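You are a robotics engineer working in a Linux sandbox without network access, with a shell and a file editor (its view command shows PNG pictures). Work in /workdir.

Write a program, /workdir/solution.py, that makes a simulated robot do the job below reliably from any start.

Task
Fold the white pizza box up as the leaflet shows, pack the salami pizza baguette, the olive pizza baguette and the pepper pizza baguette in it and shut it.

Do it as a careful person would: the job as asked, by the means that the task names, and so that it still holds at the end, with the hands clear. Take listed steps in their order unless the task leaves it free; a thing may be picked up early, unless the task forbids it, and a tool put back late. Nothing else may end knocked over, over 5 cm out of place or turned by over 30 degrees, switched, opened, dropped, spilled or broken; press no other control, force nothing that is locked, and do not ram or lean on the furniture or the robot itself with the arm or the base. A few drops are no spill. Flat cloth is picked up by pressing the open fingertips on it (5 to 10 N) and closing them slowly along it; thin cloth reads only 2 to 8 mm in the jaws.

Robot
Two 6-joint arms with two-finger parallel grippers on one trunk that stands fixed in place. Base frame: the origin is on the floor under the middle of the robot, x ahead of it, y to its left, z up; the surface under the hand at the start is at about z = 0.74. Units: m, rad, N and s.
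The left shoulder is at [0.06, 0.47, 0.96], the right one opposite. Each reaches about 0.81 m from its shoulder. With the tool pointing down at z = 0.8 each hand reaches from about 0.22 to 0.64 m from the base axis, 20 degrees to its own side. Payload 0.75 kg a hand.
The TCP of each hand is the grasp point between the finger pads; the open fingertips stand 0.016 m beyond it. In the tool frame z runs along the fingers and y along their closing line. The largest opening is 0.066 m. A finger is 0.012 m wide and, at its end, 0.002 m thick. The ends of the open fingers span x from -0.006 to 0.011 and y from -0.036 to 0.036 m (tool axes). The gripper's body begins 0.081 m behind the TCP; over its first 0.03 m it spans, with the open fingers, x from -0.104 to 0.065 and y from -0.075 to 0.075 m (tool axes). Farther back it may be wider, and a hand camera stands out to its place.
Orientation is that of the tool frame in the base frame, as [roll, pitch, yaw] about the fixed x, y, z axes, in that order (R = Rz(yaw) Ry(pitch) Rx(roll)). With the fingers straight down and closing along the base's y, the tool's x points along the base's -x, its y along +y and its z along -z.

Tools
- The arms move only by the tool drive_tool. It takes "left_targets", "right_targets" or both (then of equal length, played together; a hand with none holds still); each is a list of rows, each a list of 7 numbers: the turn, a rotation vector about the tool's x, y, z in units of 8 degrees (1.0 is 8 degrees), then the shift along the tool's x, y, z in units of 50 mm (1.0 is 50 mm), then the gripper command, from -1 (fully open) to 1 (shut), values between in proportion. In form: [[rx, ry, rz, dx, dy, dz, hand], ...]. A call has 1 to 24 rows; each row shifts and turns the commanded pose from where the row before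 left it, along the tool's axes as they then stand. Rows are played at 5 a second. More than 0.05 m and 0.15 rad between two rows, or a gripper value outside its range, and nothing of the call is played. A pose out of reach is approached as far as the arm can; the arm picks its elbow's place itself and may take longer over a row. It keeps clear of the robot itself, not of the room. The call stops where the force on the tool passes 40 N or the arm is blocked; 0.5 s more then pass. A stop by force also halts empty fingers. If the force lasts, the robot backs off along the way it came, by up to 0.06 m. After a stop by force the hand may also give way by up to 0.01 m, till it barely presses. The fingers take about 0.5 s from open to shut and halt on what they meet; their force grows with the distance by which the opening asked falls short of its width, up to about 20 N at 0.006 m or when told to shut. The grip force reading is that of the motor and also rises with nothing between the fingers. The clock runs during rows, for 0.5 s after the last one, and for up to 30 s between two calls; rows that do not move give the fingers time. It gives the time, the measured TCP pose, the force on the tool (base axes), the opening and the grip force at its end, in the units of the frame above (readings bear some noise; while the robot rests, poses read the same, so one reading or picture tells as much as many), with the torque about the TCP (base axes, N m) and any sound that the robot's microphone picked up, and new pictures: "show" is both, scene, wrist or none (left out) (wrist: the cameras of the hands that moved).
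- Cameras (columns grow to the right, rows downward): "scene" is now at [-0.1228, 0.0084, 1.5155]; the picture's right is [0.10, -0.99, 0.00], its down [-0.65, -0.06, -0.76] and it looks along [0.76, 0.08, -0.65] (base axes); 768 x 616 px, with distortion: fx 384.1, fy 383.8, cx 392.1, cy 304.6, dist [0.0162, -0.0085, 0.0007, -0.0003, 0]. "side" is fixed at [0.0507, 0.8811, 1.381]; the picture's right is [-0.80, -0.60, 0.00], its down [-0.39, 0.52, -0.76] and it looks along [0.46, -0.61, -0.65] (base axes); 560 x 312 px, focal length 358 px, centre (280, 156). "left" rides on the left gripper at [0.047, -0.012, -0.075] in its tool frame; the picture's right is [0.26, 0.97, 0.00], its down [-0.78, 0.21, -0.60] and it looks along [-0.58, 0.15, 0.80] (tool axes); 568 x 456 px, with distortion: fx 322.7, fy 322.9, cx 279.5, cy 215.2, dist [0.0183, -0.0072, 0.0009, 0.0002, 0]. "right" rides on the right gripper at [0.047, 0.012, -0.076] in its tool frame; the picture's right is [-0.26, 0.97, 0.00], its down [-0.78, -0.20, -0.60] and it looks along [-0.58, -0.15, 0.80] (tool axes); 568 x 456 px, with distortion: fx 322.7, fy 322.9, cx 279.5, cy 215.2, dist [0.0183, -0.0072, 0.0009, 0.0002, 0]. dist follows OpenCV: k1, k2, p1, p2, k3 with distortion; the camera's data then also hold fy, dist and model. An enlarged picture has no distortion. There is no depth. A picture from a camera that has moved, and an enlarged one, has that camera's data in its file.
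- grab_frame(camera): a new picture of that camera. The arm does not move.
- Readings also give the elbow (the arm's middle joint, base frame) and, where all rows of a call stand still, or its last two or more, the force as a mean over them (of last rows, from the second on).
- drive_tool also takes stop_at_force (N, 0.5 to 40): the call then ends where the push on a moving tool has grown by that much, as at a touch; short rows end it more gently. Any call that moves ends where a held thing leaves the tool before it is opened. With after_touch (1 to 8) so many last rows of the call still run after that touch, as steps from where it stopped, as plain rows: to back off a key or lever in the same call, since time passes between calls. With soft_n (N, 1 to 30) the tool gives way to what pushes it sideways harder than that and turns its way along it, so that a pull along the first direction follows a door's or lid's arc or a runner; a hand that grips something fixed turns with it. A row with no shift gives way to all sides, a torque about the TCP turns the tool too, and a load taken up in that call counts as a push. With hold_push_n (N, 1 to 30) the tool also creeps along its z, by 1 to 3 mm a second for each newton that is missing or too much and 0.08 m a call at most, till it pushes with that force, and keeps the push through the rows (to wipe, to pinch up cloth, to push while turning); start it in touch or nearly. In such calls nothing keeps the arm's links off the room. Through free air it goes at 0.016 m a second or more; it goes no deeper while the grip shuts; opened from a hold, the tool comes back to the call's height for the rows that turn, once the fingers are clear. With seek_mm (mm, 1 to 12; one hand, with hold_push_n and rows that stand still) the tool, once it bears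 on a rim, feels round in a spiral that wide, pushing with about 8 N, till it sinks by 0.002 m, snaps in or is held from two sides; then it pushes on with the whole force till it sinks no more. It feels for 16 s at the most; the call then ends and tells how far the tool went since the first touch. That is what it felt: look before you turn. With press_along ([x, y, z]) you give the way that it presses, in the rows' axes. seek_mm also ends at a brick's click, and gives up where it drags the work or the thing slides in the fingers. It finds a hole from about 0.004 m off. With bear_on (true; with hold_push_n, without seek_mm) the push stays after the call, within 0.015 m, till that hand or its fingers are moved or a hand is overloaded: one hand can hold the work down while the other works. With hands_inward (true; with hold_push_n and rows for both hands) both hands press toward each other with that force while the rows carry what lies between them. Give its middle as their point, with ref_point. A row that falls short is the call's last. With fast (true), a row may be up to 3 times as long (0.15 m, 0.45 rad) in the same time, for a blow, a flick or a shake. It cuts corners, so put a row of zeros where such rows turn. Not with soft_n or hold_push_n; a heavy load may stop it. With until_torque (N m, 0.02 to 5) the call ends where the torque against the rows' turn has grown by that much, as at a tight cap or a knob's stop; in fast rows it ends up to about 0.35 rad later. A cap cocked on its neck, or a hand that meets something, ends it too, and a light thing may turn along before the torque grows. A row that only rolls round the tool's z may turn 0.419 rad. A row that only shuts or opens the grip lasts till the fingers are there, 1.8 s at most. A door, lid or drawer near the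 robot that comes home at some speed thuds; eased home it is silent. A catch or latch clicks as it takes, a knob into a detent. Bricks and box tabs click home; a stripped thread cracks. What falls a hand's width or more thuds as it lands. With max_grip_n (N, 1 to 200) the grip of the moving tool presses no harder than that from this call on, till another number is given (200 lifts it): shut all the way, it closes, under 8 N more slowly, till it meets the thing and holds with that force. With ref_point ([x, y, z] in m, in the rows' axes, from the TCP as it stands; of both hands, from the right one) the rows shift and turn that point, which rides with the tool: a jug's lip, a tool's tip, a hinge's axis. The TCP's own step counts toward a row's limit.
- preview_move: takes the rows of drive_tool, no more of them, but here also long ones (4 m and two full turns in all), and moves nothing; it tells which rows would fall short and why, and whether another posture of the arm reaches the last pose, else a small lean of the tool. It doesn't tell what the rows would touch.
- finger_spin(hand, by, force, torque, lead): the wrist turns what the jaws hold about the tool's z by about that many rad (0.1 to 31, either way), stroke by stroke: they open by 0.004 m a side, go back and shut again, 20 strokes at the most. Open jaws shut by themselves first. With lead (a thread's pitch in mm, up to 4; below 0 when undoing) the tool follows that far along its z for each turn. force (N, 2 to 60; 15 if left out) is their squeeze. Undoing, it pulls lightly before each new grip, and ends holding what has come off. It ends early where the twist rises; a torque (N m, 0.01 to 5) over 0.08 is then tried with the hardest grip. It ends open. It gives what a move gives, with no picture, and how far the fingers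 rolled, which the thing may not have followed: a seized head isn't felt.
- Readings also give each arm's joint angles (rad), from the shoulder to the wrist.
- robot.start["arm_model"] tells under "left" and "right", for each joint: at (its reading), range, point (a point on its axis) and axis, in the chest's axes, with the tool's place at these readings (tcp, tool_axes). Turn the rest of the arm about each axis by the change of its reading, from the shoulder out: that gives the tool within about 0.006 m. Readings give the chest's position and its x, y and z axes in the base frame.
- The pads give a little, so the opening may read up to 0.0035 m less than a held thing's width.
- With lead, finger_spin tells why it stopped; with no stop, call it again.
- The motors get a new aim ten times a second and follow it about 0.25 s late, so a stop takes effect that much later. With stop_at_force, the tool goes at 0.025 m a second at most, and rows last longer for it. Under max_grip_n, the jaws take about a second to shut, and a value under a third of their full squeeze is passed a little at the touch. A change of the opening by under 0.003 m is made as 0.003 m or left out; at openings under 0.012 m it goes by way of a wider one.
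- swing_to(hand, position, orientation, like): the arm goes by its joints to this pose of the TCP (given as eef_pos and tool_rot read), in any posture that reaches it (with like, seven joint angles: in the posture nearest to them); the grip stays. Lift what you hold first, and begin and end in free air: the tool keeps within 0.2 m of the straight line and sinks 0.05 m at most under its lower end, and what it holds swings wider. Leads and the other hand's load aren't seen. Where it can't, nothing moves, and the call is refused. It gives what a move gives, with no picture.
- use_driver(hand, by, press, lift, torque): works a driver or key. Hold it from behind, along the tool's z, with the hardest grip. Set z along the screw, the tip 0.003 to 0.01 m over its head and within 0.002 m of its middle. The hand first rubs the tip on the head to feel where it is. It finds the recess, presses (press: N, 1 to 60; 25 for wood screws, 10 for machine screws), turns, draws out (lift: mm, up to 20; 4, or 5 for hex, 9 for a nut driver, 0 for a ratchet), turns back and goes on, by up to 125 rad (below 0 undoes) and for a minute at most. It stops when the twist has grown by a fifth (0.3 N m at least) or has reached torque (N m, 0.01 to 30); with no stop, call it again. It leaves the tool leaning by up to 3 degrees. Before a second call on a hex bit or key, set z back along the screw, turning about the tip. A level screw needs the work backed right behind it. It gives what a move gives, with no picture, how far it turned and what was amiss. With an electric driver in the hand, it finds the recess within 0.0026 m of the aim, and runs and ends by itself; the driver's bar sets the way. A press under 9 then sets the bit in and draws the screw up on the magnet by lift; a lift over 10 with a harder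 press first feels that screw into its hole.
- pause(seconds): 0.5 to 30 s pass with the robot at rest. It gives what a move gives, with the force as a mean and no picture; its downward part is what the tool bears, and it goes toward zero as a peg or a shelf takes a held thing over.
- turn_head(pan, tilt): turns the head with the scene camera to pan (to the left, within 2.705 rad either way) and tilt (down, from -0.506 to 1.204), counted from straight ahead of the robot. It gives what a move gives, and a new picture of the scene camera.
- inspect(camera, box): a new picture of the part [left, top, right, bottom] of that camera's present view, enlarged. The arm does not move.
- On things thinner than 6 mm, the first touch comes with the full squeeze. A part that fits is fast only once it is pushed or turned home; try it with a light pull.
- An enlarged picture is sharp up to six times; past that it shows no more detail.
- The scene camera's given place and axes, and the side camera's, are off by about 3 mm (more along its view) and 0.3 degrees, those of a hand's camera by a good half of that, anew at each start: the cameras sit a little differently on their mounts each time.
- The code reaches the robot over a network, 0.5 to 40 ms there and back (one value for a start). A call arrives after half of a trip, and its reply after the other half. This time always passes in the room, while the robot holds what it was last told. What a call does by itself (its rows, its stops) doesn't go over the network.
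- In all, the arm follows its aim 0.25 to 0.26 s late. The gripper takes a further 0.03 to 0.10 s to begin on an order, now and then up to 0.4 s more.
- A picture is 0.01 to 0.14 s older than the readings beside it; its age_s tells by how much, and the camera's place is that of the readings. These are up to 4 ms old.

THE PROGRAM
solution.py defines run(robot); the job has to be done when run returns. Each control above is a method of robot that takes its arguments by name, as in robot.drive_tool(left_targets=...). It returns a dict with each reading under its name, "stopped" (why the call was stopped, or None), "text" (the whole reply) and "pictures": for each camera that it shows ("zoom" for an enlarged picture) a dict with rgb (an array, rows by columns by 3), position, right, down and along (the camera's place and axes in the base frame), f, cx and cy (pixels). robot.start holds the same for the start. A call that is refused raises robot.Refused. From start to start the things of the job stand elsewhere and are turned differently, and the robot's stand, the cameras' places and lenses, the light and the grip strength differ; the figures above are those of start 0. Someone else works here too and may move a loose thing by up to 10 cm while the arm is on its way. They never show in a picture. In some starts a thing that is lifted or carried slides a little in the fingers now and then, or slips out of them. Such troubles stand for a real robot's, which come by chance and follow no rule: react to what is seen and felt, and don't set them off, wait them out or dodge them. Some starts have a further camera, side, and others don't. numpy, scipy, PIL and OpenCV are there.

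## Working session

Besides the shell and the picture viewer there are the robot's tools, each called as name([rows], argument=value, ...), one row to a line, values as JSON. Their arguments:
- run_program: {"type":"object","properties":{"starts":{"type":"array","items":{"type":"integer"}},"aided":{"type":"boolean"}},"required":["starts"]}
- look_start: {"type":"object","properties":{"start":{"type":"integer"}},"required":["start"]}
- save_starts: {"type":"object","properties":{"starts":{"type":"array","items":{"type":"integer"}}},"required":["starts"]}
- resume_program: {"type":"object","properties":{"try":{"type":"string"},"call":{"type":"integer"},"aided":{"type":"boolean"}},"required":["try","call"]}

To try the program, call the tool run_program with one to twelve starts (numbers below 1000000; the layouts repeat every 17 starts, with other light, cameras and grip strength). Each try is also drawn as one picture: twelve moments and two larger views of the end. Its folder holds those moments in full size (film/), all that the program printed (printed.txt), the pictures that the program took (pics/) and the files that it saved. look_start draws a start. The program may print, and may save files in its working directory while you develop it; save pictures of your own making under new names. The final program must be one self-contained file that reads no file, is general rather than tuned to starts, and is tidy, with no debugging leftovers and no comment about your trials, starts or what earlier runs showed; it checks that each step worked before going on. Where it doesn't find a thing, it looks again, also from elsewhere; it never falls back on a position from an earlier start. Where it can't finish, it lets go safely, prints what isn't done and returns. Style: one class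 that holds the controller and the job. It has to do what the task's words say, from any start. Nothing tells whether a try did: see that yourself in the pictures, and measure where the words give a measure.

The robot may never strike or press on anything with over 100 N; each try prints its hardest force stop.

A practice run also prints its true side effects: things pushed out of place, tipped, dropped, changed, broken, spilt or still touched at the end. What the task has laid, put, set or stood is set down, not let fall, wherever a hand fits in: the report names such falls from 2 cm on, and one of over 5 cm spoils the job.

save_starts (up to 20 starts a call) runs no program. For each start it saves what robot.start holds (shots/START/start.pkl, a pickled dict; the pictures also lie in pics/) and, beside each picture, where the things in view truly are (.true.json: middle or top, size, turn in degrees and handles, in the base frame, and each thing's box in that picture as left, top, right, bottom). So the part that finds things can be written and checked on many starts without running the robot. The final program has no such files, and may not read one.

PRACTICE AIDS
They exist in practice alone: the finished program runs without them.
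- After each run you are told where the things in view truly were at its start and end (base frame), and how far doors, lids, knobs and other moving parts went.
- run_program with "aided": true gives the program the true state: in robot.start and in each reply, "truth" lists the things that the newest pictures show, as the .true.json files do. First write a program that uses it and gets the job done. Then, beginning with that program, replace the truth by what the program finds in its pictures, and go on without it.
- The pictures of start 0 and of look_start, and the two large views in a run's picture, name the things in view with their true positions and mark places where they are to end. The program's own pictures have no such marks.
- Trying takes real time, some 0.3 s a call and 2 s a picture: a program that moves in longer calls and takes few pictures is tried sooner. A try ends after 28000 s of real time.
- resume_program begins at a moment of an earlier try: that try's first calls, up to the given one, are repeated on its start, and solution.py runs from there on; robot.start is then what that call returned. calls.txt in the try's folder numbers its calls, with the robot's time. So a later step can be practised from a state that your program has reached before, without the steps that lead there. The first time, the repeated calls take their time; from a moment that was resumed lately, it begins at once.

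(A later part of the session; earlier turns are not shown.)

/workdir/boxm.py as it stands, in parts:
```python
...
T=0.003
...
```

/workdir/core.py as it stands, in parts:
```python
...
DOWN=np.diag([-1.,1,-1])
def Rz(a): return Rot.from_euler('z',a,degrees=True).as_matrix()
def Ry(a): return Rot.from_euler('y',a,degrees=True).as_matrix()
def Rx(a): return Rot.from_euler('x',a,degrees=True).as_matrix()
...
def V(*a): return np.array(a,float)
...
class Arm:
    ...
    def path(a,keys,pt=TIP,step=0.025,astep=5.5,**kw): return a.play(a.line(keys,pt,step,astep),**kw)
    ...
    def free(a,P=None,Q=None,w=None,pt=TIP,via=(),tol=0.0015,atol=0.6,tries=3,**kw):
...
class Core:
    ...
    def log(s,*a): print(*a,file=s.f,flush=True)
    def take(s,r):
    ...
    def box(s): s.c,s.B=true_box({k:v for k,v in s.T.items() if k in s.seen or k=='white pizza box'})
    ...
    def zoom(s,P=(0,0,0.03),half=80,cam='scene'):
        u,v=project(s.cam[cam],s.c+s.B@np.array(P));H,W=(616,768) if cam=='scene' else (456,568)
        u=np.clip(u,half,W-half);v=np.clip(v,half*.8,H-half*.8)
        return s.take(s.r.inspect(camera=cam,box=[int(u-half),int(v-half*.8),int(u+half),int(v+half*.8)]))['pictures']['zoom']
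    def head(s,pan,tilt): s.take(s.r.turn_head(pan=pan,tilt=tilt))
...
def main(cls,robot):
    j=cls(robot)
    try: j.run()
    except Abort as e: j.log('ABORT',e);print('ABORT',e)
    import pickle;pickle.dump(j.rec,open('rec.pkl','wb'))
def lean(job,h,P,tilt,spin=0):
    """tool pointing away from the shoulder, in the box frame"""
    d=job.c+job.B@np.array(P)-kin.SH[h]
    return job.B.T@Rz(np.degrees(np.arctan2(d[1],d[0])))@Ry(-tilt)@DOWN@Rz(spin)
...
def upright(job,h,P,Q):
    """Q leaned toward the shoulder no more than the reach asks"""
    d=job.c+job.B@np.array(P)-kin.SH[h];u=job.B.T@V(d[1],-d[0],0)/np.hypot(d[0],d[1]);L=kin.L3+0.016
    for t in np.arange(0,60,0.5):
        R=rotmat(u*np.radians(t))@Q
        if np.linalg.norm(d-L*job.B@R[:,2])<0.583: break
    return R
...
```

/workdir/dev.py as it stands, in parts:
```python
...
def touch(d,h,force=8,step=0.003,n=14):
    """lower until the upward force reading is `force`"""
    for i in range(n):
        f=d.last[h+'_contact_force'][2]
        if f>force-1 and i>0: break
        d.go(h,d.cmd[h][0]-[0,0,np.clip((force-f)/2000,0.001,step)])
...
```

View /workdir/m2.png

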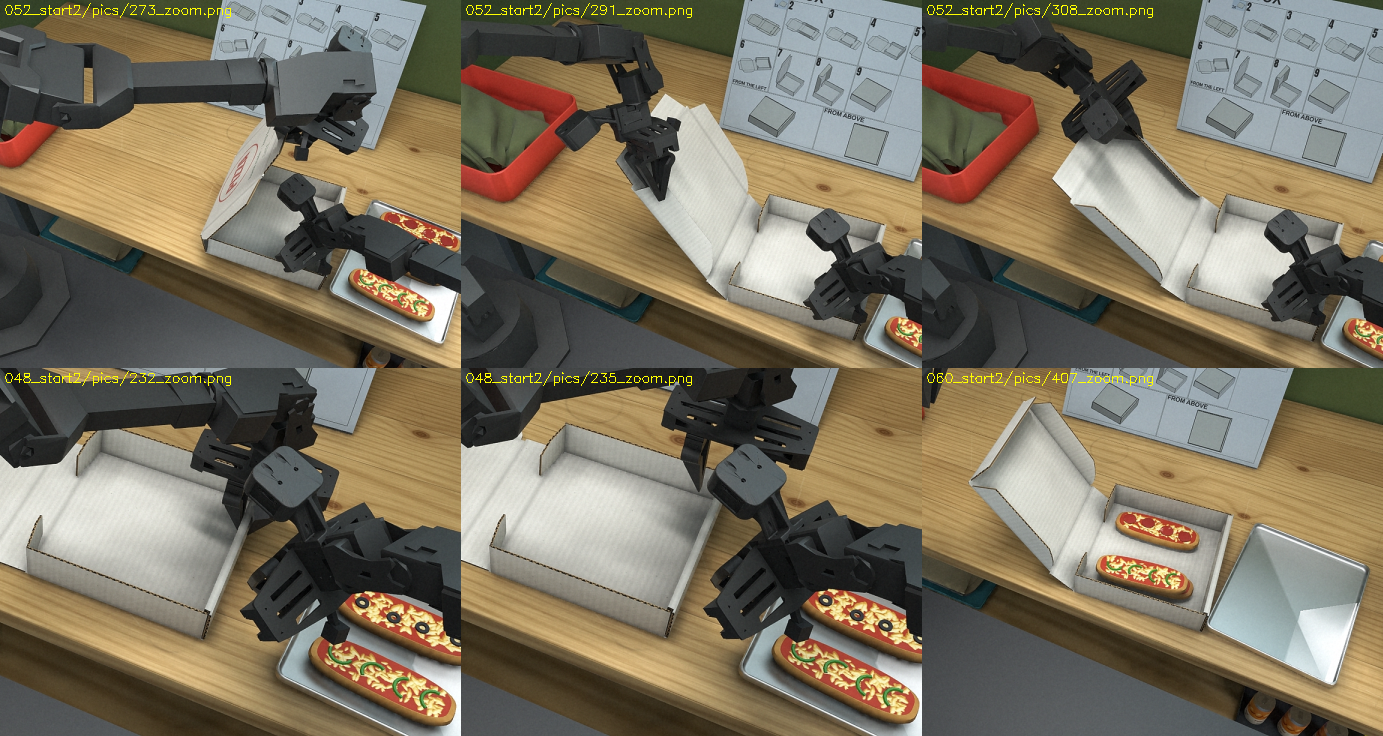

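```bash
cd /workdir; cp solution.py sol_chain.py
cat > solution.py <<'E'
import sys; sys.path.insert(0,'/workdir')
from core import *
import pickle
Q0=Rz(-90)@DOWN;Q1=Rz(90)@DOWN
class J(Core):
    def shot(s,a,P,Q,tag):
        try: a.free(P,upright(s,a.h,P,Q),0.06,tries=0)
        except Abort as e: s.log('skip',tag,e);return
        r=s.take(s.r.grab_frame(camera=a.h));s.out.append((tag,a.h,{k:v for k,v in s.now.items() if k not in('pictures','truth')},r['pictures'][a.h]))
    def run(s):
        s.out=[];s.box();L,R=s.L,s.R
        L.free(s.B.T@(V(0.30,0.62,1.06)-s.c),s.B.T@Q0,tries=0);R.free(s.B.T@(V(0.3,-0.45,1.02)-s.c),s.B.T@Q1,tries=0)
        s.head(float(np.arctan2(s.c[1]+0.05,s.c[0]+0.13)),0.9);s.box();s.out.append(('scene',None,None,s.cam['scene']))
        s.out.append(('zoom',None,None,s.zoom((0,0.09,0),150)))
        for i,(P,Q) in enumerate([((0,0.1,0.16),Q0),((-0.1,0.05,0.07),Ry(-20)@Q0),((-0.1,0.05,0.07),Ry(40)@Q0),((0.1,0.05,0.07),Q0),((0.08,0.05,0.07),Ry(-50)@Q0),((0,-0.1,0.08),Q1),((0.04,-0.1,0.08),DOWN),((0,0.25,0.1),DOWN),((0,0.36,0.06),Rx(-45)@Ry(-22)@DOWN)]): s.shot(L,P,Q,'L%d'%i)
        L.free(s.B.T@(V(0.30,0.62,1.06)-s.c),s.B.T@Q0,via=[((0,0.3,0.2),DOWN,None)],tries=0)
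        for i,(P,Q) in enumerate([((-0.05,-0.2,0.15),lean(s,'right',(0,-0.2,0),38)),((-0.1,-0.125,0.06),Rx(52)@Q1),((0,-0.19,0.06),lean(s,'right',(0,-0.2,0),38)),((-0.03,-0.05,0.07),lean(s,'right',(0,-0.2,0),40)),((-0.04,-0.1,0.08),Rx(27)@Q1)]): s.shot(R,P,Q,'R%d'%i)
        s.head(float(np.arctan2(s.c[1]+0.05,s.c[0]+0.13)),0.9)
        s.out.append(('zoom2',None,None,s.zoom((0,0.09,0),150)))
        pickle.dump((s.T,s.c,s.B,s.out,s.r.start['arm_model']),open('cal.pkl','wb'))
def run(robot): main(J,robot)
E
```

```text
(no output)
```

run_program(starts=[1,12,10,7,6,14,20,21], aided=true)

```text
start 1: the program ran to its end; ended at 61 s after 32 calls; force stops 0; side effects: none; picture: runs/061_start1/film.png
truly, at the start (base frame, m): white pizza box middle [0.499, 0.318, 0.741], turned 11.0 degrees; salami pizza baguette middle [0.351, -0.031, 0.754], turned -88.0 degrees; white pizza box inside top [0.499, 0.32, 0.743], turned 11.0 degrees; olive pizza baguette middle [0.431, -0.033, 0.754], turned -90.0 degrees; pepper pizza baguette middle [0.511, -0.035, 0.754], turned -92.0 degrees; white pizza box left side middle [0.37, 0.294, 0.741], turned to 0.0 degrees (shut 90.0, open 0.0); baking tray middle [0.431, -0.033, 0.746], turned -90.0 degrees; white pizza box left back ear middle [0.346, 0.422, 0.741], turned to 0.0 degrees (shut 90.0, open 0.0); white pizza box left front ear middle [0.396, 0.164, 0.741], turned to -0.0 degrees (shut 90.0, open 0.0); white pizza box back wall middle [0.474, 0.447, 0.741], turned to -0.0 degrees (shut 90.0, open 0.0); white pizza box front wall middle [0.524, 0.189, 0.741], turned to -0.0 degrees (shut 90.0, open 0.0); white pizza box wall top middle [0.529, 0.162, 0.741], turned to -0.0 degrees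 (shut 90.0, open 0.0); blue t-shirt middle [0.49, -0.295, 0.779], its own corners (two of the hem, then the upper outer ends) [[0.409, -0.29, 0.746], [0.485, -0.272, 0.745], [0.506, -0.393, 0.745], [0.429, -0.222, 0.747]], the middle of its top edge [0.582, -0.348, 0.746], 17% lying open; white pizza box left lid wing middle [0.331, 0.551, 0.741], turned to 0.0 degrees (shut 90.0, open 0.0); white pizza box inner wall middle [0.535, 0.135, 0.741], turned to 0.0 degrees (shut 90.0, open 0.0); white tub middle [0.481, -0.305, 0.777], turned -90.0 degrees
truly, at the end (base frame, m): white pizza box middle [0.499, 0.318, 0.741], turned 11.0 degrees; salami pizza baguette middle [0.351, -0.031, 0.754], turned -88.0 degrees; white pizza box inside top [0.499, 0.32, 0.743], turned 11.0 degrees; olive pizza baguette middle [0.431, -0.033, 0.754], turned -90.0 degrees; pepper pizza baguette middle [0.511, -0.035, 0.754], turned -92.0 degrees; white pizza box inner wall middle [0.535, 0.135, 0.741], turned to 0.0 degrees (shut 90.0, open 0.0); white pizza box wall top middle [0.529, 0.162, 0.741], turned to -0.0 degrees (shut 90.0, open 0.0); white pizza box front wall middle [0.524, 0.189, 0.741], turned to -0.0 degrees (shut 90.0, open 0.0); white pizza box left front ear middle [0.396, 0.164, 0.741], turned to -0.0 degrees (shut 90.0, open 0.0); white pizza box right front ear middle [0.653, 0.213, 0.741], turned to -0.0 degrees (shut 90.0, open 0.0); baking tray middle [0.431, -0.033, 0.746], turned -90.0 degrees; white pizza box left side middle [0.37, 0.294, 0.741], turned to 0.0 degrees (shut 90.0, open 0.0); white pizza box right side middle [0.628, 0.343, 0.741], turned to 0.0 degrees (shut 90.0, open 0.0); white pizza box back wall middle [0.474, 0.447, 0.741], turned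 to -0.0 degrees (shut 90.0, open 0.0); white pizza box left lid wing middle [0.331, 0.551, 0.741], turned to 0.0 degrees (shut 90.0, open 0.0); box leaflet middle [0.822, 0.334, 0.873], turned -96.0 degrees
truly, parts that move: white pizza box left side turns from 90 (shut) to 0 (open) degrees: 0 at the start, 0 to 0 on the way, 0 at the end; white pizza box left back ear turns from 90 (shut) to 0 (open) degrees: 0 at the start, 0 to 0 on the way, 0 at the end; white pizza box left front ear turns from 90 (shut) to 0 (open) degrees: -0 at the start, -0 to -0 on the way, -0 at the end; white pizza box back wall turns from 90 (shut) to 0 (open) degrees: -0 at the start, -0 to -0 on the way, -0 at the end; white pizza box front wall turns from 90 (shut) to 0 (open) degrees: -0 at the start, -0 to -0 on the way, -0 at the end; white pizza box wall top turns from 90 (shut) to 0 (open) degrees: -0 at the start, -0 to -0 on the way, -0 at the end; white pizza box left lid wing turns from 90 (shut) to 0 (open) degrees: 0 at the start, 0 to 0 on the way, 0 at the end; white pizza box inner wall turns from 90 (shut) to 0 (open) degrees: 0 at the start, 0 to 0 on the way, 0 at the end

start 12: the program ran to its end; ended at 56 s after 31 calls; force stops 0; side effects: none; picture: runs/061_start12/film.png
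truly, at the start (base frame, m): white pizza box middle [0.452, 0.034, 0.741], turned -3.0 degrees; salami pizza baguette middle [0.438, -0.314, 0.754], turned -82.0 degrees; white pizza box inside top [0.452, 0.035, 0.743], turned -3.0 degrees; olive pizza baguette middle [0.518, -0.308, 0.754], turned -84.0 degrees; pepper pizza baguette middle [0.598, -0.303, 0.754], turned -86.0 degrees; white pizza box inner wall middle [0.442, -0.153, 0.741], turned to 0.0 degrees (shut 90.0, open 0.0); white pizza box wall top middle [0.443, -0.125, 0.741], turned to -0.0 degrees (shut 90.0, open 0.0); white pizza box left front ear middle [0.314, -0.092, 0.741], turned to -0.0 degrees (shut 90.0, open 0.0); white pizza box left side middle [0.321, 0.041, 0.741], turned to 0.0 degrees (shut 90.0, open 0.0); white pizza box front wall middle [0.445, -0.098, 0.741], turned to -0.0 degrees (shut 90.0, open 0.0); baking tray middle [0.518, -0.308, 0.746], turned -84.0 degrees; white pizza box left back ear middle [0.328, 0.171, 0.741], turned to 0.0 degrees (shut 90.0, open 0.0); white pizza box back wall middle [0.459, 0.165, 0.741], turned to -0.0 degrees (shut 90.0, open 0.0); white pizza box right front ear middle [0.575, -0.106, 0.741], turned to -0.0 degrees (shut 90.0, open 0.0); white pizza box left lid wing middle [0.345, 0.3, 0.741], turned to 0.0 degrees (shut 90.0, open 0.0); white pizza box right side middle [0.583, 0.026, 0.741], turned to 0.0 degrees (shut 90.0, open 0.0)
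truly, at the end (base frame, m): white pizza box middle [0.452, 0.034, 0.741], turned -3.0 degrees; salami pizza baguette middle [0.438, -0.314, 0.754], turned -82.0 degrees; white pizza box inside top [0.452, 0.035, 0.743], turned -3.0 degrees; olive pizza baguette middle [0.518, -0.308, 0.754], turned -84.0 degrees; pepper pizza baguette middle [0.598, -0.303, 0.754], turned -86.0 degrees; white pizza box front wall middle [0.445, -0.098, 0.741], turned to -0.0 degrees (shut 90.0, open 0.0); white pizza box wall top middle [0.443, -0.125, 0.741], turned to -0.0 degrees (shut 90.0, open 0.0); white pizza box left front ear middle [0.314, -0.092, 0.741], turned to -0.0 degrees (shut 90.0, open 0.0); white pizza box inner wall middle [0.442, -0.153, 0.741], turned to 0.0 degrees (shut 90.0, open 0.0); white pizza box left side middle [0.321, 0.041, 0.741], turned to 0.0 degrees (shut 90.0, open 0.0); white pizza box right front ear middle [0.575, -0.106, 0.741], turned to -0.0 degrees (shut 90.0, open 0.0); white pizza box right side middle [0.583, 0.026, 0.741], turned to 0.0 degrees (shut 90.0, open 0.0); white pizza box back wall middle [0.459, 0.165, 0.741], turned to -0.0 degrees (shut 90.0, open 0.0); white pizza box left back ear middle [0.328, 0.171, 0.741], turned to 0.0 degrees (shut 90.0, open 0.0); baking tray middle [0.518, -0.308, 0.746], turned -84.0 degrees; white pizza box right back ear middle [0.59, 0.157, 0.741], turned to 0.0 degrees (shut 90.0, open 0.0)
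truly, parts that move: white pizza box inner wall turns from 90 (shut) to 0 (open) degrees: 0 at the start, 0 to 0 on the way, 0 at the end; white pizza box wall top turns from 90 (shut) to 0 (open) degrees: -0 at the start, -0 to -0 on the way, -0 at the end; white pizza box left front ear turns from 90 (shut) to 0 (open) degrees: -0 at the start, -0 to -0 on the way, -0 at the end; white pizza box left side turns from 90 (shut) to 0 (open) degrees: 0 at the start, 0 to 0 on the way, 0 at the end; white pizza box front wall turns from 90 (shut) to 0 (open) degrees: -0 at the start, -0 to -0 on the way, -0 at the end; white pizza box left back ear turns from 90 (shut) to 0 (open) degrees: 0 at the start, 0 to 0 on the way, 0 at the end; white pizza box back wall turns from 90 (shut) to 0 (open) degrees: -0 at the start, -0 to -0 on the way, -0 at the end; white pizza box right front ear turns from 90 (shut) to 0 (open) degrees: -0 at the start, -0 to -0 on the way, -0 at the end

start 10: the program ran to its end; ended at 62 s after 33 calls; force stops 0; side effects: none; picture: runs/061_start10/film.png
truly, at the start (base frame, m): white pizza box middle [0.466, 0.331, 0.741], turned -5.0 degrees; salami pizza baguette middle [0.556, -0.006, 0.754], turned 103.0 degrees; white pizza box inside top [0.466, 0.333, 0.743], turned -5.0 degrees; olive pizza baguette middle [0.477, -0.018, 0.754], turned 101.0 degrees; pepper pizza baguette middle [0.398, -0.029, 0.754], turned 99.0 degrees; white pizza box left side middle [0.335, 0.341, 0.741], turned to 0.0 degrees (shut 90.0, open 0.0); white pizza box left front ear middle [0.325, 0.209, 0.741], turned to -0.0 degrees (shut 90.0, open 0.0); white pizza box front wall middle [0.456, 0.2, 0.741], turned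 to -0.0 degrees (shut 90.0, open 0.0); white pizza box wall top middle [0.453, 0.172, 0.741], turned to -0.0 degrees (shut 90.0, open 0.0); white pizza box inner wall middle [0.451, 0.145, 0.741], turned to 0.0 degrees (shut 90.0, open 0.0); white pizza box left back ear middle [0.346, 0.472, 0.741], turned to 0.0 degrees (shut 90.0, open 0.0); white pizza box back wall middle [0.476, 0.462, 0.741], turned to -0.0 degrees (shut 90.0, open 0.0); white pizza box right side middle [0.597, 0.32, 0.741], turned to 0.0 degrees (shut 90.0, open 0.0); baking tray middle [0.477, -0.018, 0.746], turned 101.0 degrees; white pizza box right front ear middle [0.586, 0.188, 0.741], turned to -0.0 degrees (shut 90.0, open 0.0); white pizza box right back ear middle [0.607, 0.451, 0.741], turned to 0.0 degrees (shut 90.0, open 0.0)
truly, at the end (base frame, m): white pizza box middle [0.466, 0.331, 0.741], turned -5.0 degrees; salami pizza baguette middle [0.556, -0.006, 0.754], turned 103.0 degrees; white pizza box inside top [0.466, 0.333, 0.743], turned -5.0 degrees; olive pizza baguette middle [0.477, -0.018, 0.754], turned 101.0 degrees; pepper pizza baguette middle [0.398, -0.029, 0.754], turned 99.0 degrees; white pizza box inner wall middle [0.451, 0.145, 0.741], turned to 0.0 degrees (shut 90.0, open 0.0); white pizza box wall top middle [0.453, 0.172, 0.741], turned to -0.0 degrees (shut 90.0, open 0.0); white pizza box front wall middle [0.456, 0.2, 0.741], turned to -0.0 degrees (shut 90.0, open 0.0); baking tray middle [0.477, -0.018, 0.746], turned 101.0 degrees; white pizza box right front ear middle [0.586, 0.188, 0.741], turned to -0.0 degrees (shut 90.0, open 0.0); white pizza box left front ear middle [0.325, 0.209, 0.741], turned to -0.0 degrees (shut 90.0, open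 0.0); white pizza box right side middle [0.597, 0.32, 0.741], turned to 0.0 degrees (shut 90.0, open 0.0); white pizza box left side middle [0.335, 0.341, 0.741], turned to 0.0 degrees (shut 90.0, open 0.0); white pizza box back wall middle [0.476, 0.462, 0.741], turned to -0.0 degrees (shut 90.0, open 0.0); white pizza box right back ear middle [0.607, 0.451, 0.741], turned to 0.0 degrees (shut 90.0, open 0.0); white pizza box left back ear middle [0.346, 0.472, 0.741], turned to 0.0 degrees (shut 90.0, open 0.0)
truly, parts that move: white pizza box left side turns from 90 (shut) to 0 (open) degrees: 0 at the start, 0 to 0 on the way, 0 at the end; white pizza box left front ear turns from 90 (shut) to 0 (open) degrees: -0 at the start, -0 to -0 on the way, -0 at the end; white pizza box front wall turns from 90 (shut) to 0 (open) degrees: -0 at the start, -0 to -0 on the way, -0 at the end; white pizza box wall top turns from 90 (shut) to 0 (open) degrees: -0 at the start, -0 to -0 on the way, -0 at the end; white pizza box inner wall turns from 90 (shut) to 0 (open) degrees: 0 at the start, 0 to 0 on the way, 0 at the end; white pizza box left back ear turns from 90 (shut) to 0 (open) degrees: 0 at the start, 0 to 0 on the way, 0 at the end; white pizza box back wall turns from 90 (shut) to 0 (open) degrees: -0 at the start, -0 to -0 on the way, -0 at the end; white pizza box right side turns from 90 (shut) to 0 (open) degrees: 0 at the start, 0 to 0 on the way, 0 at the end

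start 7: the program ran to its end; ended at 62 s after 34 calls; force stops 0; side effects: none; picture: runs/061_start7/film.png
truly, at the start (base frame, m): white pizza box middle [0.522, 0.278, 0.741], turned -16.0 degrees; salami pizza baguette middle [0.427, -0.048, 0.754], turned -94.0 degrees; white pizza box inside top [0.522, 0.279, 0.743], turned -16.0 degrees; olive pizza baguette middle [0.507, -0.059, 0.754], turned -96.0 degrees; pepper pizza baguette middle [0.586, -0.07, 0.754], turned -98.0 degrees; white pizza box left side middle [0.396, 0.313, 0.741], turned to 0.0 degrees (shut 90.0, open 0.0); baking tray middle [0.507, -0.059, 0.746], turned -96.0 degrees; white pizza box left front ear middle [0.36, 0.186, 0.741], turned to -0.0 degrees (shut 90.0, open 0.0); white pizza box left back ear middle [0.431, 0.439, 0.741], turned to 0.0 degrees (shut 90.0, open 0.0); white pizza box front wall middle [0.486, 0.151, 0.741], turned to -0.0 degrees (shut 90.0, open 0.0); white pizza box back wall middle [0.558, 0.404, 0.741], turned to -0.0 degrees (shut 90.0, open 0.0); white pizza box wall top middle [0.479, 0.125, 0.741], turned to -0.0 degrees (shut 90.0, open 0.0); white pizza box inner wall middle [0.471, 0.098, 0.741], turned to 0.0 degrees (shut 90.0, open 0.0); white pizza box right side middle [0.648, 0.242, 0.741], turned to 0.0 degrees (shut 90.0, open 0.0); blue t-shirt middle [0.54, -0.345, 0.779], its own corners (two of the hem, then the upper outer ends) [[0.459, -0.34, 0.746], [0.535, -0.322, 0.745], [0.556, -0.443, 0.745], [0.479, -0.272, 0.747]], the middle of its top edge [0.632, -0.398, 0.746], 17% lying open; white tub middle [0.531, -0.355, 0.777], turned -90.0 degrees
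truly, at the end (base frame, m): white pizza box middle [0.522, 0.278, 0.741], turned -16.0 degrees; salami pizza baguette middle [0.427, -0.048, 0.754], turned -94.0 degrees; white pizza box inside top [0.522, 0.279, 0.743], turned -16.0 degrees; olive pizza baguette middle [0.507, -0.059, 0.754], turned -96.0 degrees; pepper pizza baguette middle [0.586, -0.07, 0.754], turned -98.0 degrees; white pizza box front wall middle [0.486, 0.151, 0.741], turned to -0.0 degrees (shut 90.0, open 0.0); white pizza box wall top middle [0.479, 0.125, 0.741], turned to -0.0 degrees (shut 90.0, open 0.0); white pizza box left front ear middle [0.36, 0.186, 0.741], turned to -0.0 degrees (shut 90.0, open 0.0); white pizza box inner wall middle [0.471, 0.098, 0.741], turned to 0.0 degrees (shut 90.0, open 0.0); white pizza box left side middle [0.396, 0.313, 0.741], turned to 0.0 degrees (shut 90.0, open 0.0); white pizza box right front ear middle [0.612, 0.115, 0.741], turned to -0.0 degrees (shut 90.0, open 0.0); white pizza box right side middle [0.648, 0.242, 0.741], turned to 0.0 degrees (shut 90.0, open 0.0); white pizza box back wall middle [0.558, 0.404, 0.741], turned to -0.0 degrees (shut 90.0, open 0.0); baking tray middle [0.507, -0.059, 0.746], turned -96.0 degrees; white pizza box left back ear middle [0.431, 0.439, 0.741], turned to 0.0 degrees (shut 90.0, open 0.0); white pizza box right back ear middle [0.683, 0.368, 0.741], turned to 0.0 degrees (shut 90.0, open 0.0)
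truly, parts that move: white pizza box left side turns from 90 (shut) to 0 (open) degrees: 0 at the start, 0 to 0 on the way, 0 at the end; white pizza box left front ear turns from 90 (shut) to 0 (open) degrees: -0 at the start, -0 to -0 on the way, -0 at the end; white pizza box left back ear turns from 90 (shut) to 0 (open) degrees: 0 at the start, 0 to 0 on the way, 0 at the end; white pizza box front wall turns from 90 (shut) to 0 (open) degrees: -0 at the start, -0 to -0 on the way, -0 at the end; white pizza box back wall turns from 90 (shut) to 0 (open) degrees: -0 at the start, -0 to -0 on the way, -0 at the end; white pizza box wall top turns from 90 (shut) to 0 (open) degrees: -0 at the start, -0 to -0 on the way, -0 at the end; white pizza box inner wall turns from 90 (shut) to 0 (open) degrees: 0 at the start, 0 to 0 on the way, 0 at the end; white pizza box right side turns from 90 (shut) to 0 (open) degrees: 0 at the start, 0 to 0 on the way, 0 at the end

start 6: the program ran to its end; ended at 71 s after 37 calls; force stops 0; side effects: none; picture: runs/061_start6/film.png
truly, at the start (base frame, m): white pizza box middle [0.462, 0.227, 0.741], turned 19.0 degrees; salami pizza baguette middle [0.414, -0.111, 0.754], turned -88.0 degrees; white pizza box inside top [0.462, 0.228, 0.743], turned 19.0 degrees; olive pizza baguette middle [0.494, -0.113, 0.754], turned -90.0 degrees; pepper pizza baguette middle [0.574, -0.116, 0.754], turned -92.0 degrees; white pizza box left side middle [0.338, 0.185, 0.741], turned to 0.0 degrees (shut 90.0, open 0.0); white pizza box left back ear middle [0.297, 0.309, 0.741], turned to 0.0 degrees (shut 90.0, open 0.0); white pizza box left front ear middle [0.38, 0.059, 0.741], turned to 0.0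 degrees (shut 90.0, open 0.0); baking tray middle [0.494, -0.113, 0.746], turned -90.0 degrees; white pizza box back wall middle [0.421, 0.351, 0.741], turned to -0.0 degrees (shut 90.0, open 0.0); white pizza box front wall middle [0.504, 0.102, 0.741], turned to -0.0 degrees (shut 90.0, open 0.0); white pizza box wall top middle [0.513, 0.076, 0.741], turned to -0.0 degrees (shut 90.0, open 0.0); white pizza box inner wall middle [0.521, 0.05, 0.741], turned to 0.0 degrees (shut 90.0, open 0.0); white pizza box left lid wing middle [0.264, 0.435, 0.741], turned to 0.0 degrees (shut 90.0, open 0.0)
truly, at the end (base frame, m): white pizza box middle [0.462, 0.227, 0.741], turned 19.0 degrees; salami pizza baguette middle [0.414, -0.111, 0.754], turned -88.0 degrees; white pizza box inside top [0.462, 0.228, 0.743], turned 19.0 degrees; olive pizza baguette middle [0.494, -0.113, 0.754], turned -90.0 degrees; pepper pizza baguette middle [0.574, -0.116, 0.754], turned -92.0 degrees; white pizza box front wall middle [0.504, 0.102, 0.741], turned to -0.0 degrees (shut 90.0, open 0.0); white pizza box wall top middle [0.513, 0.076, 0.741], turned to -0.0 degrees (shut 90.0, open 0.0); white pizza box inner wall middle [0.521, 0.05, 0.741], turned to 0.0 degrees (shut 90.0, open 0.0); white pizza box left front ear middle [0.38, 0.059, 0.741], turned to 0.0 degrees (shut 90.0, open 0.0); white pizza box left side middle [0.338, 0.185, 0.741], turned to 0.0 degrees (shut 90.0, open 0.0); white pizza box right front ear middle [0.629, 0.143, 0.741], turned to -0.0 degrees (shut 90.0, open 0.0); white pizza box right side middle [0.587, 0.268, 0.741], turned to 0.0 degrees (shut 90.0, open 0.0); baking tray middle [0.494, -0.113, 0.746], turned -90.0 degrees; white pizza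 box back wall middle [0.421, 0.351, 0.741], turned to -0.0 degrees (shut 90.0, open 0.0); white pizza box left back ear middle [0.297, 0.309, 0.741], turned to 0.0 degrees (shut 90.0, open 0.0); white pizza box right back ear middle [0.545, 0.392, 0.741], turned to 0.0 degrees (shut 90.0, open 0.0)
truly, parts that move: white pizza box left side turns from 90 (shut) to 0 (open) degrees: 0 at the start, 0 to 0 on the way, 0 at the end; white pizza box left back ear turns from 90 (shut) to 0 (open) degrees: 0 at the start, 0 to 0 on the way, 0 at the end; white pizza box left front ear turns from 90 (shut) to 0 (open) degrees: 0 at the start, 0 to 0 on the way, 0 at the end; white pizza box back wall turns from 90 (shut) to 0 (open) degrees: -0 at the start, -0 to -0 on the way, -0 at the end; white pizza box front wall turns from 90 (shut) to 0 (open) degrees: -0 at the start, -0 to -0 on the way, -0 at the end; white pizza box wall top turns from 90 (shut) to 0 (open) degrees: -0 at the start, -0 to -0 on the way, -0 at the end; white pizza box inner wall turns from 90 (shut) to 0 (open) degrees: 0 at the start, 0 to 0 on the way, 0 at the end; white pizza box left lid wing turns from 90 (shut) to 0 (open) degrees: 0 at the start, 0 to 0 on the way, 0 at the end

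start 14: the program ran to its end; ended at 68 s after 37 calls; force stops 0; side effects: none; picture: runs/061_start14/film.png
truly, at the start (base frame, m): white pizza box middle [0.447, 0.131, 0.741], turned -8.0 degrees; salami pizza baguette middle [0.441, -0.216, 0.754], turned -86.0 degrees; white pizza box inside top [0.448, 0.133, 0.743], turned -8.0 degrees; olive pizza baguette middle [0.521, -0.216, 0.754], turned -88.0 degrees; pepper pizza baguette middle [0.601, -0.216, 0.754], turned -90.0 degrees; baking tray middle [0.521, -0.216, 0.746], turned -88.0 degrees; white pizza box left front ear middle [0.298, 0.019, 0.741], turned to -0.0 degrees (shut 90.0, open 0.0); white pizza box left side middle [0.318, 0.15, 0.741], turned to 0.0 degrees (shut 90.0, open 0.0); white pizza box front wall middle [0.428, 0.001, 0.741], turned to -0.0 degrees (shut 90.0, open 0.0); white pizza box wall top middle [0.424, -0.026, 0.741], turned to -0.0 degrees (shut 90.0, open 0.0); blue t-shirt middle [0.49, -0.495, 0.779], its own corners (two of the hem, then the upper outer ends) [[0.409, -0.49, 0.746], [0.485, -0.472, 0.745], [0.506, -0.593, 0.745], [0.429, -0.422, 0.747]], the middle of its top edge [0.582, -0.548, 0.746], 17% lying open; white pizza box inner wall middle [0.42, -0.053, 0.741], turned to 0.0 degrees (shut 90.0, open 0.0); white tub middle [0.481, -0.505, 0.777], turned -90.0 degrees; white pizza box left back ear middle [0.337, 0.28, 0.741], turned to 0.0 degrees (shut 90.0, open 0.0); white pizza box back wall middle [0.467, 0.261, 0.741], turned to -0.0 degrees (shut 90.0, open 0.0); white pizza box right front ear middle [0.557, -0.019, 0.741], turned to -0.0 degrees (shut 90.0, open 0.0)
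truly, at the end (base frame, m): white pizza box middle [0.447, 0.131, 0.741], turned -8.0 degrees; salami pizza baguette middle [0.441, -0.216, 0.754], turned -86.0 degrees; white pizza box inside top [0.448, 0.133, 0.743], turned -8.0 degrees; olive pizza baguette middle [0.521, -0.216, 0.754], turned -88.0 degrees; pepper pizza baguette middle [0.601, -0.216, 0.754], turned -90.0 degrees; white pizza box front wall middle [0.428, 0.001, 0.741], turned to -0.0 degrees (shut 90.0, open 0.0); white pizza box wall top middle [0.424, -0.026, 0.741], turned to -0.0 degrees (shut 90.0, open 0.0); white pizza box inner wall middle [0.42, -0.053, 0.741], turned to 0.0 degrees (shut 90.0, open 0.0); white pizza box left front ear middle [0.298, 0.019, 0.741], turned to -0.0 degrees (shut 90.0, open 0.0); white pizza box left side middle [0.318, 0.15, 0.741], turned to 0.0 degrees (shut 90.0, open 0.0); white pizza box right front ear middle [0.557, -0.019, 0.741], turned to -0.0 degrees (shut 90.0, open 0.0); white pizza box right side middle [0.577, 0.112, 0.741], turned to 0.0 degrees (shut 90.0, open 0.0); white pizza box back wall middle [0.467, 0.261, 0.741], turned to -0.0 degrees (shut 90.0, open 0.0); white pizza box left back ear middle [0.337, 0.28, 0.741], turned to 0.0 degrees (shut 90.0, open 0.0); baking tray middle [0.521, -0.216, 0.746], turned -88.0 degrees; white pizza box right back ear middle [0.596, 0.241, 0.741], turned to 0.0 degrees (shut 90.0, open 0.0)
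truly, parts that move: white pizza box left front ear turns from 90 (shut) to 0 (open) degrees: -0 at the start, -0 to -0 on the way, -0 at the end; white pizza box left side turns from 90 (shut) to 0 (open) degrees: 0 at the start, 0 to 0 on the way, 0 at the end; white pizza box front wall turns from 90 (shut) to 0 (open) degrees: -0 at the start, -0 to -0 on the way, -0 at the end; white pizza box wall top turns from 90 (shut) to 0 (open) degrees: -0 at the start, -0 to -0 on the way, -0 at the end; white pizza box inner wall turns from 90 (shut) to 0 (open) degrees: 0 at the start, 0 to 0 on the way, 0 at the end; white pizza box left back ear turns from 90 (shut) to 0 (open) degrees: 0 at the start, 0 to 0 on the way, 0 at the end; white pizza box back wall turns from 90 (shut) to 0 (open) degrees: -0 at the start, -0 to -0 on the way, -0 at the end; white pizza box right front ear turns from 90 (shut) to 0 (open) degrees: -0 at the start, -0 to -0 on the way, -0 at the end

start 20: the program ran to its end; ended at 67 s after 37 calls; force stops 0; side effects: none; picture: runs/061_start20/film.png
truly, at the start (base frame, m): white pizza box middle [0.459, 0.186, 0.741], turned -13.0 degrees; salami pizza baguette middle [0.436, -0.161, 0.754], turned -95.0 degrees; white pizza box inside top [0.459, 0.187, 0.743], turned -13.0 degrees; olive pizza baguette middle [0.515, -0.174, 0.754], turned -97.0 degrees; pepper pizza baguette middle [0.594, -0.187, 0.754], turned -99.0 degrees; white pizza box left front ear middle [0.302, 0.085, 0.741], turned to -0.0 degrees (shut 90.0, open 0.0); white pizza box front wall middle [0.43, 0.058, 0.741], turned to -0.0 degrees (shut 90.0, open 0.0); white pizza box wall top middle [0.424, 0.03, 0.741], turned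 to -0.0 degrees (shut 90.0, open 0.0); white pizza box inner wall middle [0.418, 0.004, 0.741], turned to 0.0 degrees (shut 90.0, open 0.0); white pizza box left side middle [0.331, 0.214, 0.741], turned to 0.0 degrees (shut 90.0, open 0.0); white pizza box right front ear middle [0.558, 0.028, 0.741], turned to -0.0 degrees (shut 90.0, open 0.0); white pizza box right side middle [0.587, 0.157, 0.741], turned to 0.0 degrees (shut 90.0, open 0.0); white pizza box left back ear middle [0.36, 0.342, 0.741], turned to 0.0 degrees (shut 90.0, open 0.0); white pizza box back wall middle [0.488, 0.314, 0.741], turned to -0.0 degrees (shut 90.0, open 0.0); baking tray middle [0.515, -0.174, 0.746], turned -97.0 degrees; white pizza box right back ear middle [0.615, 0.285, 0.741], turned to 0.0 degrees (shut 90.0, open 0.0)
truly, at the end (base frame, m): white pizza box middle [0.459, 0.186, 0.741], turned -13.0 degrees; salami pizza baguette middle [0.436, -0.161, 0.754], turned -95.0 degrees; white pizza box inside top [0.459, 0.187, 0.743], turned -13.0 degrees; olive pizza baguette middle [0.515, -0.174, 0.754], turned -97.0 degrees; pepper pizza baguette middle [0.594, -0.187, 0.754], turned -99.0 degrees; white pizza box front wall middle [0.43, 0.058, 0.741], turned to -0.0 degrees (shut 90.0, open 0.0); white pizza box wall top middle [0.424, 0.03, 0.741], turned to -0.0 degrees (shut 90.0, open 0.0); white pizza box left front ear middle [0.302, 0.085, 0.741], turned to -0.0 degrees (shut 90.0, open 0.0); white pizza box inner wall middle [0.418, 0.004, 0.741], turned to 0.0 degrees (shut 90.0, open 0.0); white pizza box left side middle [0.331, 0.214, 0.741], turned to 0.0 degrees (shut 90.0, open 0.0); white pizza box right front ear middle [0.558, 0.028, 0.741],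 turned to -0.0 degrees (shut 90.0, open 0.0); white pizza box right side middle [0.587, 0.157, 0.741], turned to 0.0 degrees (shut 90.0, open 0.0); white pizza box back wall middle [0.488, 0.314, 0.741], turned to -0.0 degrees (shut 90.0, open 0.0); white pizza box left back ear middle [0.36, 0.342, 0.741], turned to 0.0 degrees (shut 90.0, open 0.0); white pizza box right back ear middle [0.615, 0.285, 0.741], turned to 0.0 degrees (shut 90.0, open 0.0); baking tray middle [0.515, -0.174, 0.746], turned -97.0 degrees
truly, parts that move: white pizza box left front ear turns from 90 (shut) to 0 (open) degrees: -0 at the start, -0 to -0 on the way, -0 at the end; white pizza box front wall turns from 90 (shut) to 0 (open) degrees: -0 at the start, -0 to -0 on the way, -0 at the end; white pizza box wall top turns from 90 (shut) to 0 (open) degrees: -0 at the start, -0 to -0 on the way, -0 at the end; white pizza box inner wall turns from 90 (shut) to 0 (open) degrees: 0 at the start, 0 to 0 on the way, 0 at the end; white pizza box left side turns from 90 (shut) to 0 (open) degrees: 0 at the start, 0 to 0 on the way, 0 at the end; white pizza box right front ear turns from 90 (shut) to 0 (open) degrees: -0 at the start, -0 to -0 on the way, -0 at the end; white pizza box right side turns from 90 (shut) to 0 (open) degrees: 0 at the start, 0 to 0 on the way, 0 at the end; white pizza box left back ear turns from 90 (shut) to 0 (open) degrees: 0 at the start, 0 to 0 on the way, 0 at the end

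start 21: the program ran to its end; ended at 67 s after 37 calls; force stops 0; side effects: none; picture: runs/061_start21/film.png
truly, at the start (base frame, m): white pizza box middle [0.505, 0.224, 0.741], turned -8.0 degrees; salami pizza baguette middle [0.416, -0.107, 0.754], turned -87.0 degrees; white pizza box inside top [0.505, 0.225, 0.743], turned -8.0 degrees; olive pizza baguette middle [0.496, -0.108, 0.754], turned -89.0 degrees; pepper pizza baguette middle [0.576, -0.11, 0.754], turned -91.0 degrees; white pizza box left side middle [0.375, 0.243, 0.741], turned to 0.0 degrees (shut 90.0, open 0.0); white pizza box left front ear middle [0.356, 0.112, 0.741], turned to -0.0 degrees (shut 90.0, open 0.0); baking tray middle [0.496, -0.108, 0.746], turned -89.0 degrees; white pizza box front wall middle [0.485, 0.094, 0.741], turned to -0.0 degrees (shut 90.0, open 0.0); white pizza box wall top middle [0.481, 0.066, 0.741], turned to -0.0 degrees (shut 90.0, open 0.0); white pizza box left back ear middle [0.394, 0.372, 0.741], turned to 0.0 degrees (shut 90.0, open 0.0); white pizza box inner wall middle [0.477, 0.039, 0.741], turned to 0.0 degrees (shut 90.0, open 0.0); white pizza box back wall middle [0.524, 0.354, 0.741], turned to -0.0 degrees (shut 90.0, open 0.0); blue t-shirt middle [0.49, -0.395, 0.779], its own corners (two of the hem, then the upper outer ends) [[0.409, -0.39, 0.746], [0.485, -0.372, 0.745], [0.506, -0.493, 0.745], [0.429, -0.322, 0.747]], the middle of its top edge [0.582, -0.448, 0.746], 17% lying open; white pizza box right side middle [0.634, 0.204, 0.741], turned to 0.0 degrees (shut 90.0, open 0.0); white pizza box right front ear middle [0.615, 0.073, 0.741], turned to -0.0 degrees (shut 90.0, open 0.0)
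truly, at the end (base frame, m): white pizza box middle [0.505, 0.224, 0.741], turned -8.0 degrees; salami pizza baguette middle [0.416, -0.107, 0.754], turned -87.0 degrees; white pizza box inside top [0.505, 0.225, 0.743], turned -8.0 degrees; olive pizza baguette middle [0.496, -0.108, 0.754], turned -89.0 degrees; pepper pizza baguette middle [0.576, -0.11, 0.754], turned -91.0 degrees; white pizza box front wall middle [0.485, 0.094, 0.741], turned to -0.0 degrees (shut 90.0, open 0.0); white pizza box wall top middle [0.481, 0.066, 0.741], turned to -0.0 degrees (shut 90.0, open 0.0); white pizza box inner wall middle [0.477, 0.039, 0.741], turned to 0.0 degrees (shut 90.0, open 0.0); white pizza box left front ear middle [0.356, 0.112, 0.741], turned to -0.0 degrees (shut 90.0, open 0.0); white pizza box left side middle [0.375, 0.243, 0.741], turned to 0.0 degrees (shut 90.0, open 0.0); white pizza box right front ear middle [0.615, 0.073, 0.741], turned to -0.0 degrees (shut 90.0, open 0.0); white pizza box right side middle [0.634, 0.204, 0.741], turned to 0.0 degrees (shut 90.0, open 0.0); baking tray middle [0.496, -0.108, 0.746], turned -89.0 degrees; white pizza box back wall middle [0.524, 0.354, 0.741], turned to -0.0 degrees (shut 90.0, open 0.0); white pizza box left back ear middle [0.394, 0.372, 0.741], turned to 0.0 degrees (shut 90.0, open 0.0); white pizza box right back ear middle [0.653, 0.334, 0.741], turned to 0.0 degrees (shut 90.0, open 0.0)
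truly, parts that move: white pizza box left side turns from 90 (shut) to 0 (open) degrees: 0 at the start, 0 to 0 on the way, 0 at the end; white pizza box left front ear turns from 90 (shut) to 0 (open) degrees: -0 at the start, -0 to -0 on the way, -0 at the end; white pizza box front wall turns from 90 (shut) to 0 (open) degrees: -0 at the start, -0 to -0 on the way, -0 at the end; white pizza box wall top turns from 90 (shut) to 0 (open) degrees: -0 at the start, -0 to -0 on the way, -0 at the end; white pizza box left back ear turns from 90 (shut) to 0 (open) degrees: 0 at the start, 0 to 0 on the way, 0 at the end; white pizza box inner wall turns from 90 (shut) to 0 (open) degrees: 0 at the start, 0 to 0 on the way, 0 at the end; white pizza box back wall turns from 90 (shut) to 0 (open) degrees: -0 at the start, -0 to -0 on the way, -0 at the end; white pizza box right side turns from 90 (shut) to 0 (open) degrees: 0 at the start, 0 to 0 on the way, 0 at the end
```

```bash
cd /workdir; cat > /tmp/a.py <<'E'
import sys;sys.path.insert(0,'/workdir')
import pickle,glob,cv2,numpy as np
ims=[]
for f in sorted(glob.glob('/workdir/runs/061*/cal.pkl')):
    T,c,B,out,am=pickle.load(open(f,'rb'));d={o[0]:o for o in out}
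    im=cv2.resize(d['zoom'][3]['rgb'],(384,307),interpolation=cv2.INTER_AREA);cv2.putText(im,f.split('/')[-2],(5,20),0,0.6,(255,0,0),2)
    w=cv2.resize(d['L1'][3]['rgb'],(384,307),interpolation=cv2.INTER_AREA);ims.append(np.hstack([im,w]))
cv2.imwrite('/workdir/m2.png',np.vstack([np.hstack(ims[i:i+2]) for i in range(0,8,2)])[...,::-1])
E
python3 /tmp/a.py; grep -h skip runs/061*/log.txt | cut -c1-100 | head -20
```

```text
skip R1 out of reach right [436.9 144.9 824.4] [  51.    69.4   58.4  138.9   45.5 -171.3]
skip R3 out of reach right [520.  137.4 809.9] [ 53.1  70.2  41.5 -16.    3.6  17.9]
skip R4 out of reach right [510.7 144.2 813.9] [  52.5   69.7   43.5  100.4    4.9 -112.6]
skip L4 short
skip R3 out of reach right [435.4 193.8 812.5] [  61.    70.    43.3 -118.6    2.1  122.6]
skip R4 out of reach right [419.  201.8 821.6] [  59.5   70.3   46.8  145.4   16.4 -163.4]
skip L5 out of reach left [464.  -16.2 828.5] [  50.2   43.5   76.8    0.3   21.5 -176.4]
skip R2 out of reach right [ 431.9 -158.4  813.8] [  39.7   24.5  118.1  148.5    1.3 -149. ]
skip R3 out of reach right [391.7 -43.5 820. ] [  51.4   30.4  107.9  132.7    2.6 -133.2]
skip L4 out of reach left [603.4 304.6 821.3] [  17.2   33.8  101.6 -116.1    1.    27. ]
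skip R3 out of reach right [466.1 143.8 813.1] [  56.8   62.6   56.  -149.     2.4  152.2]
```

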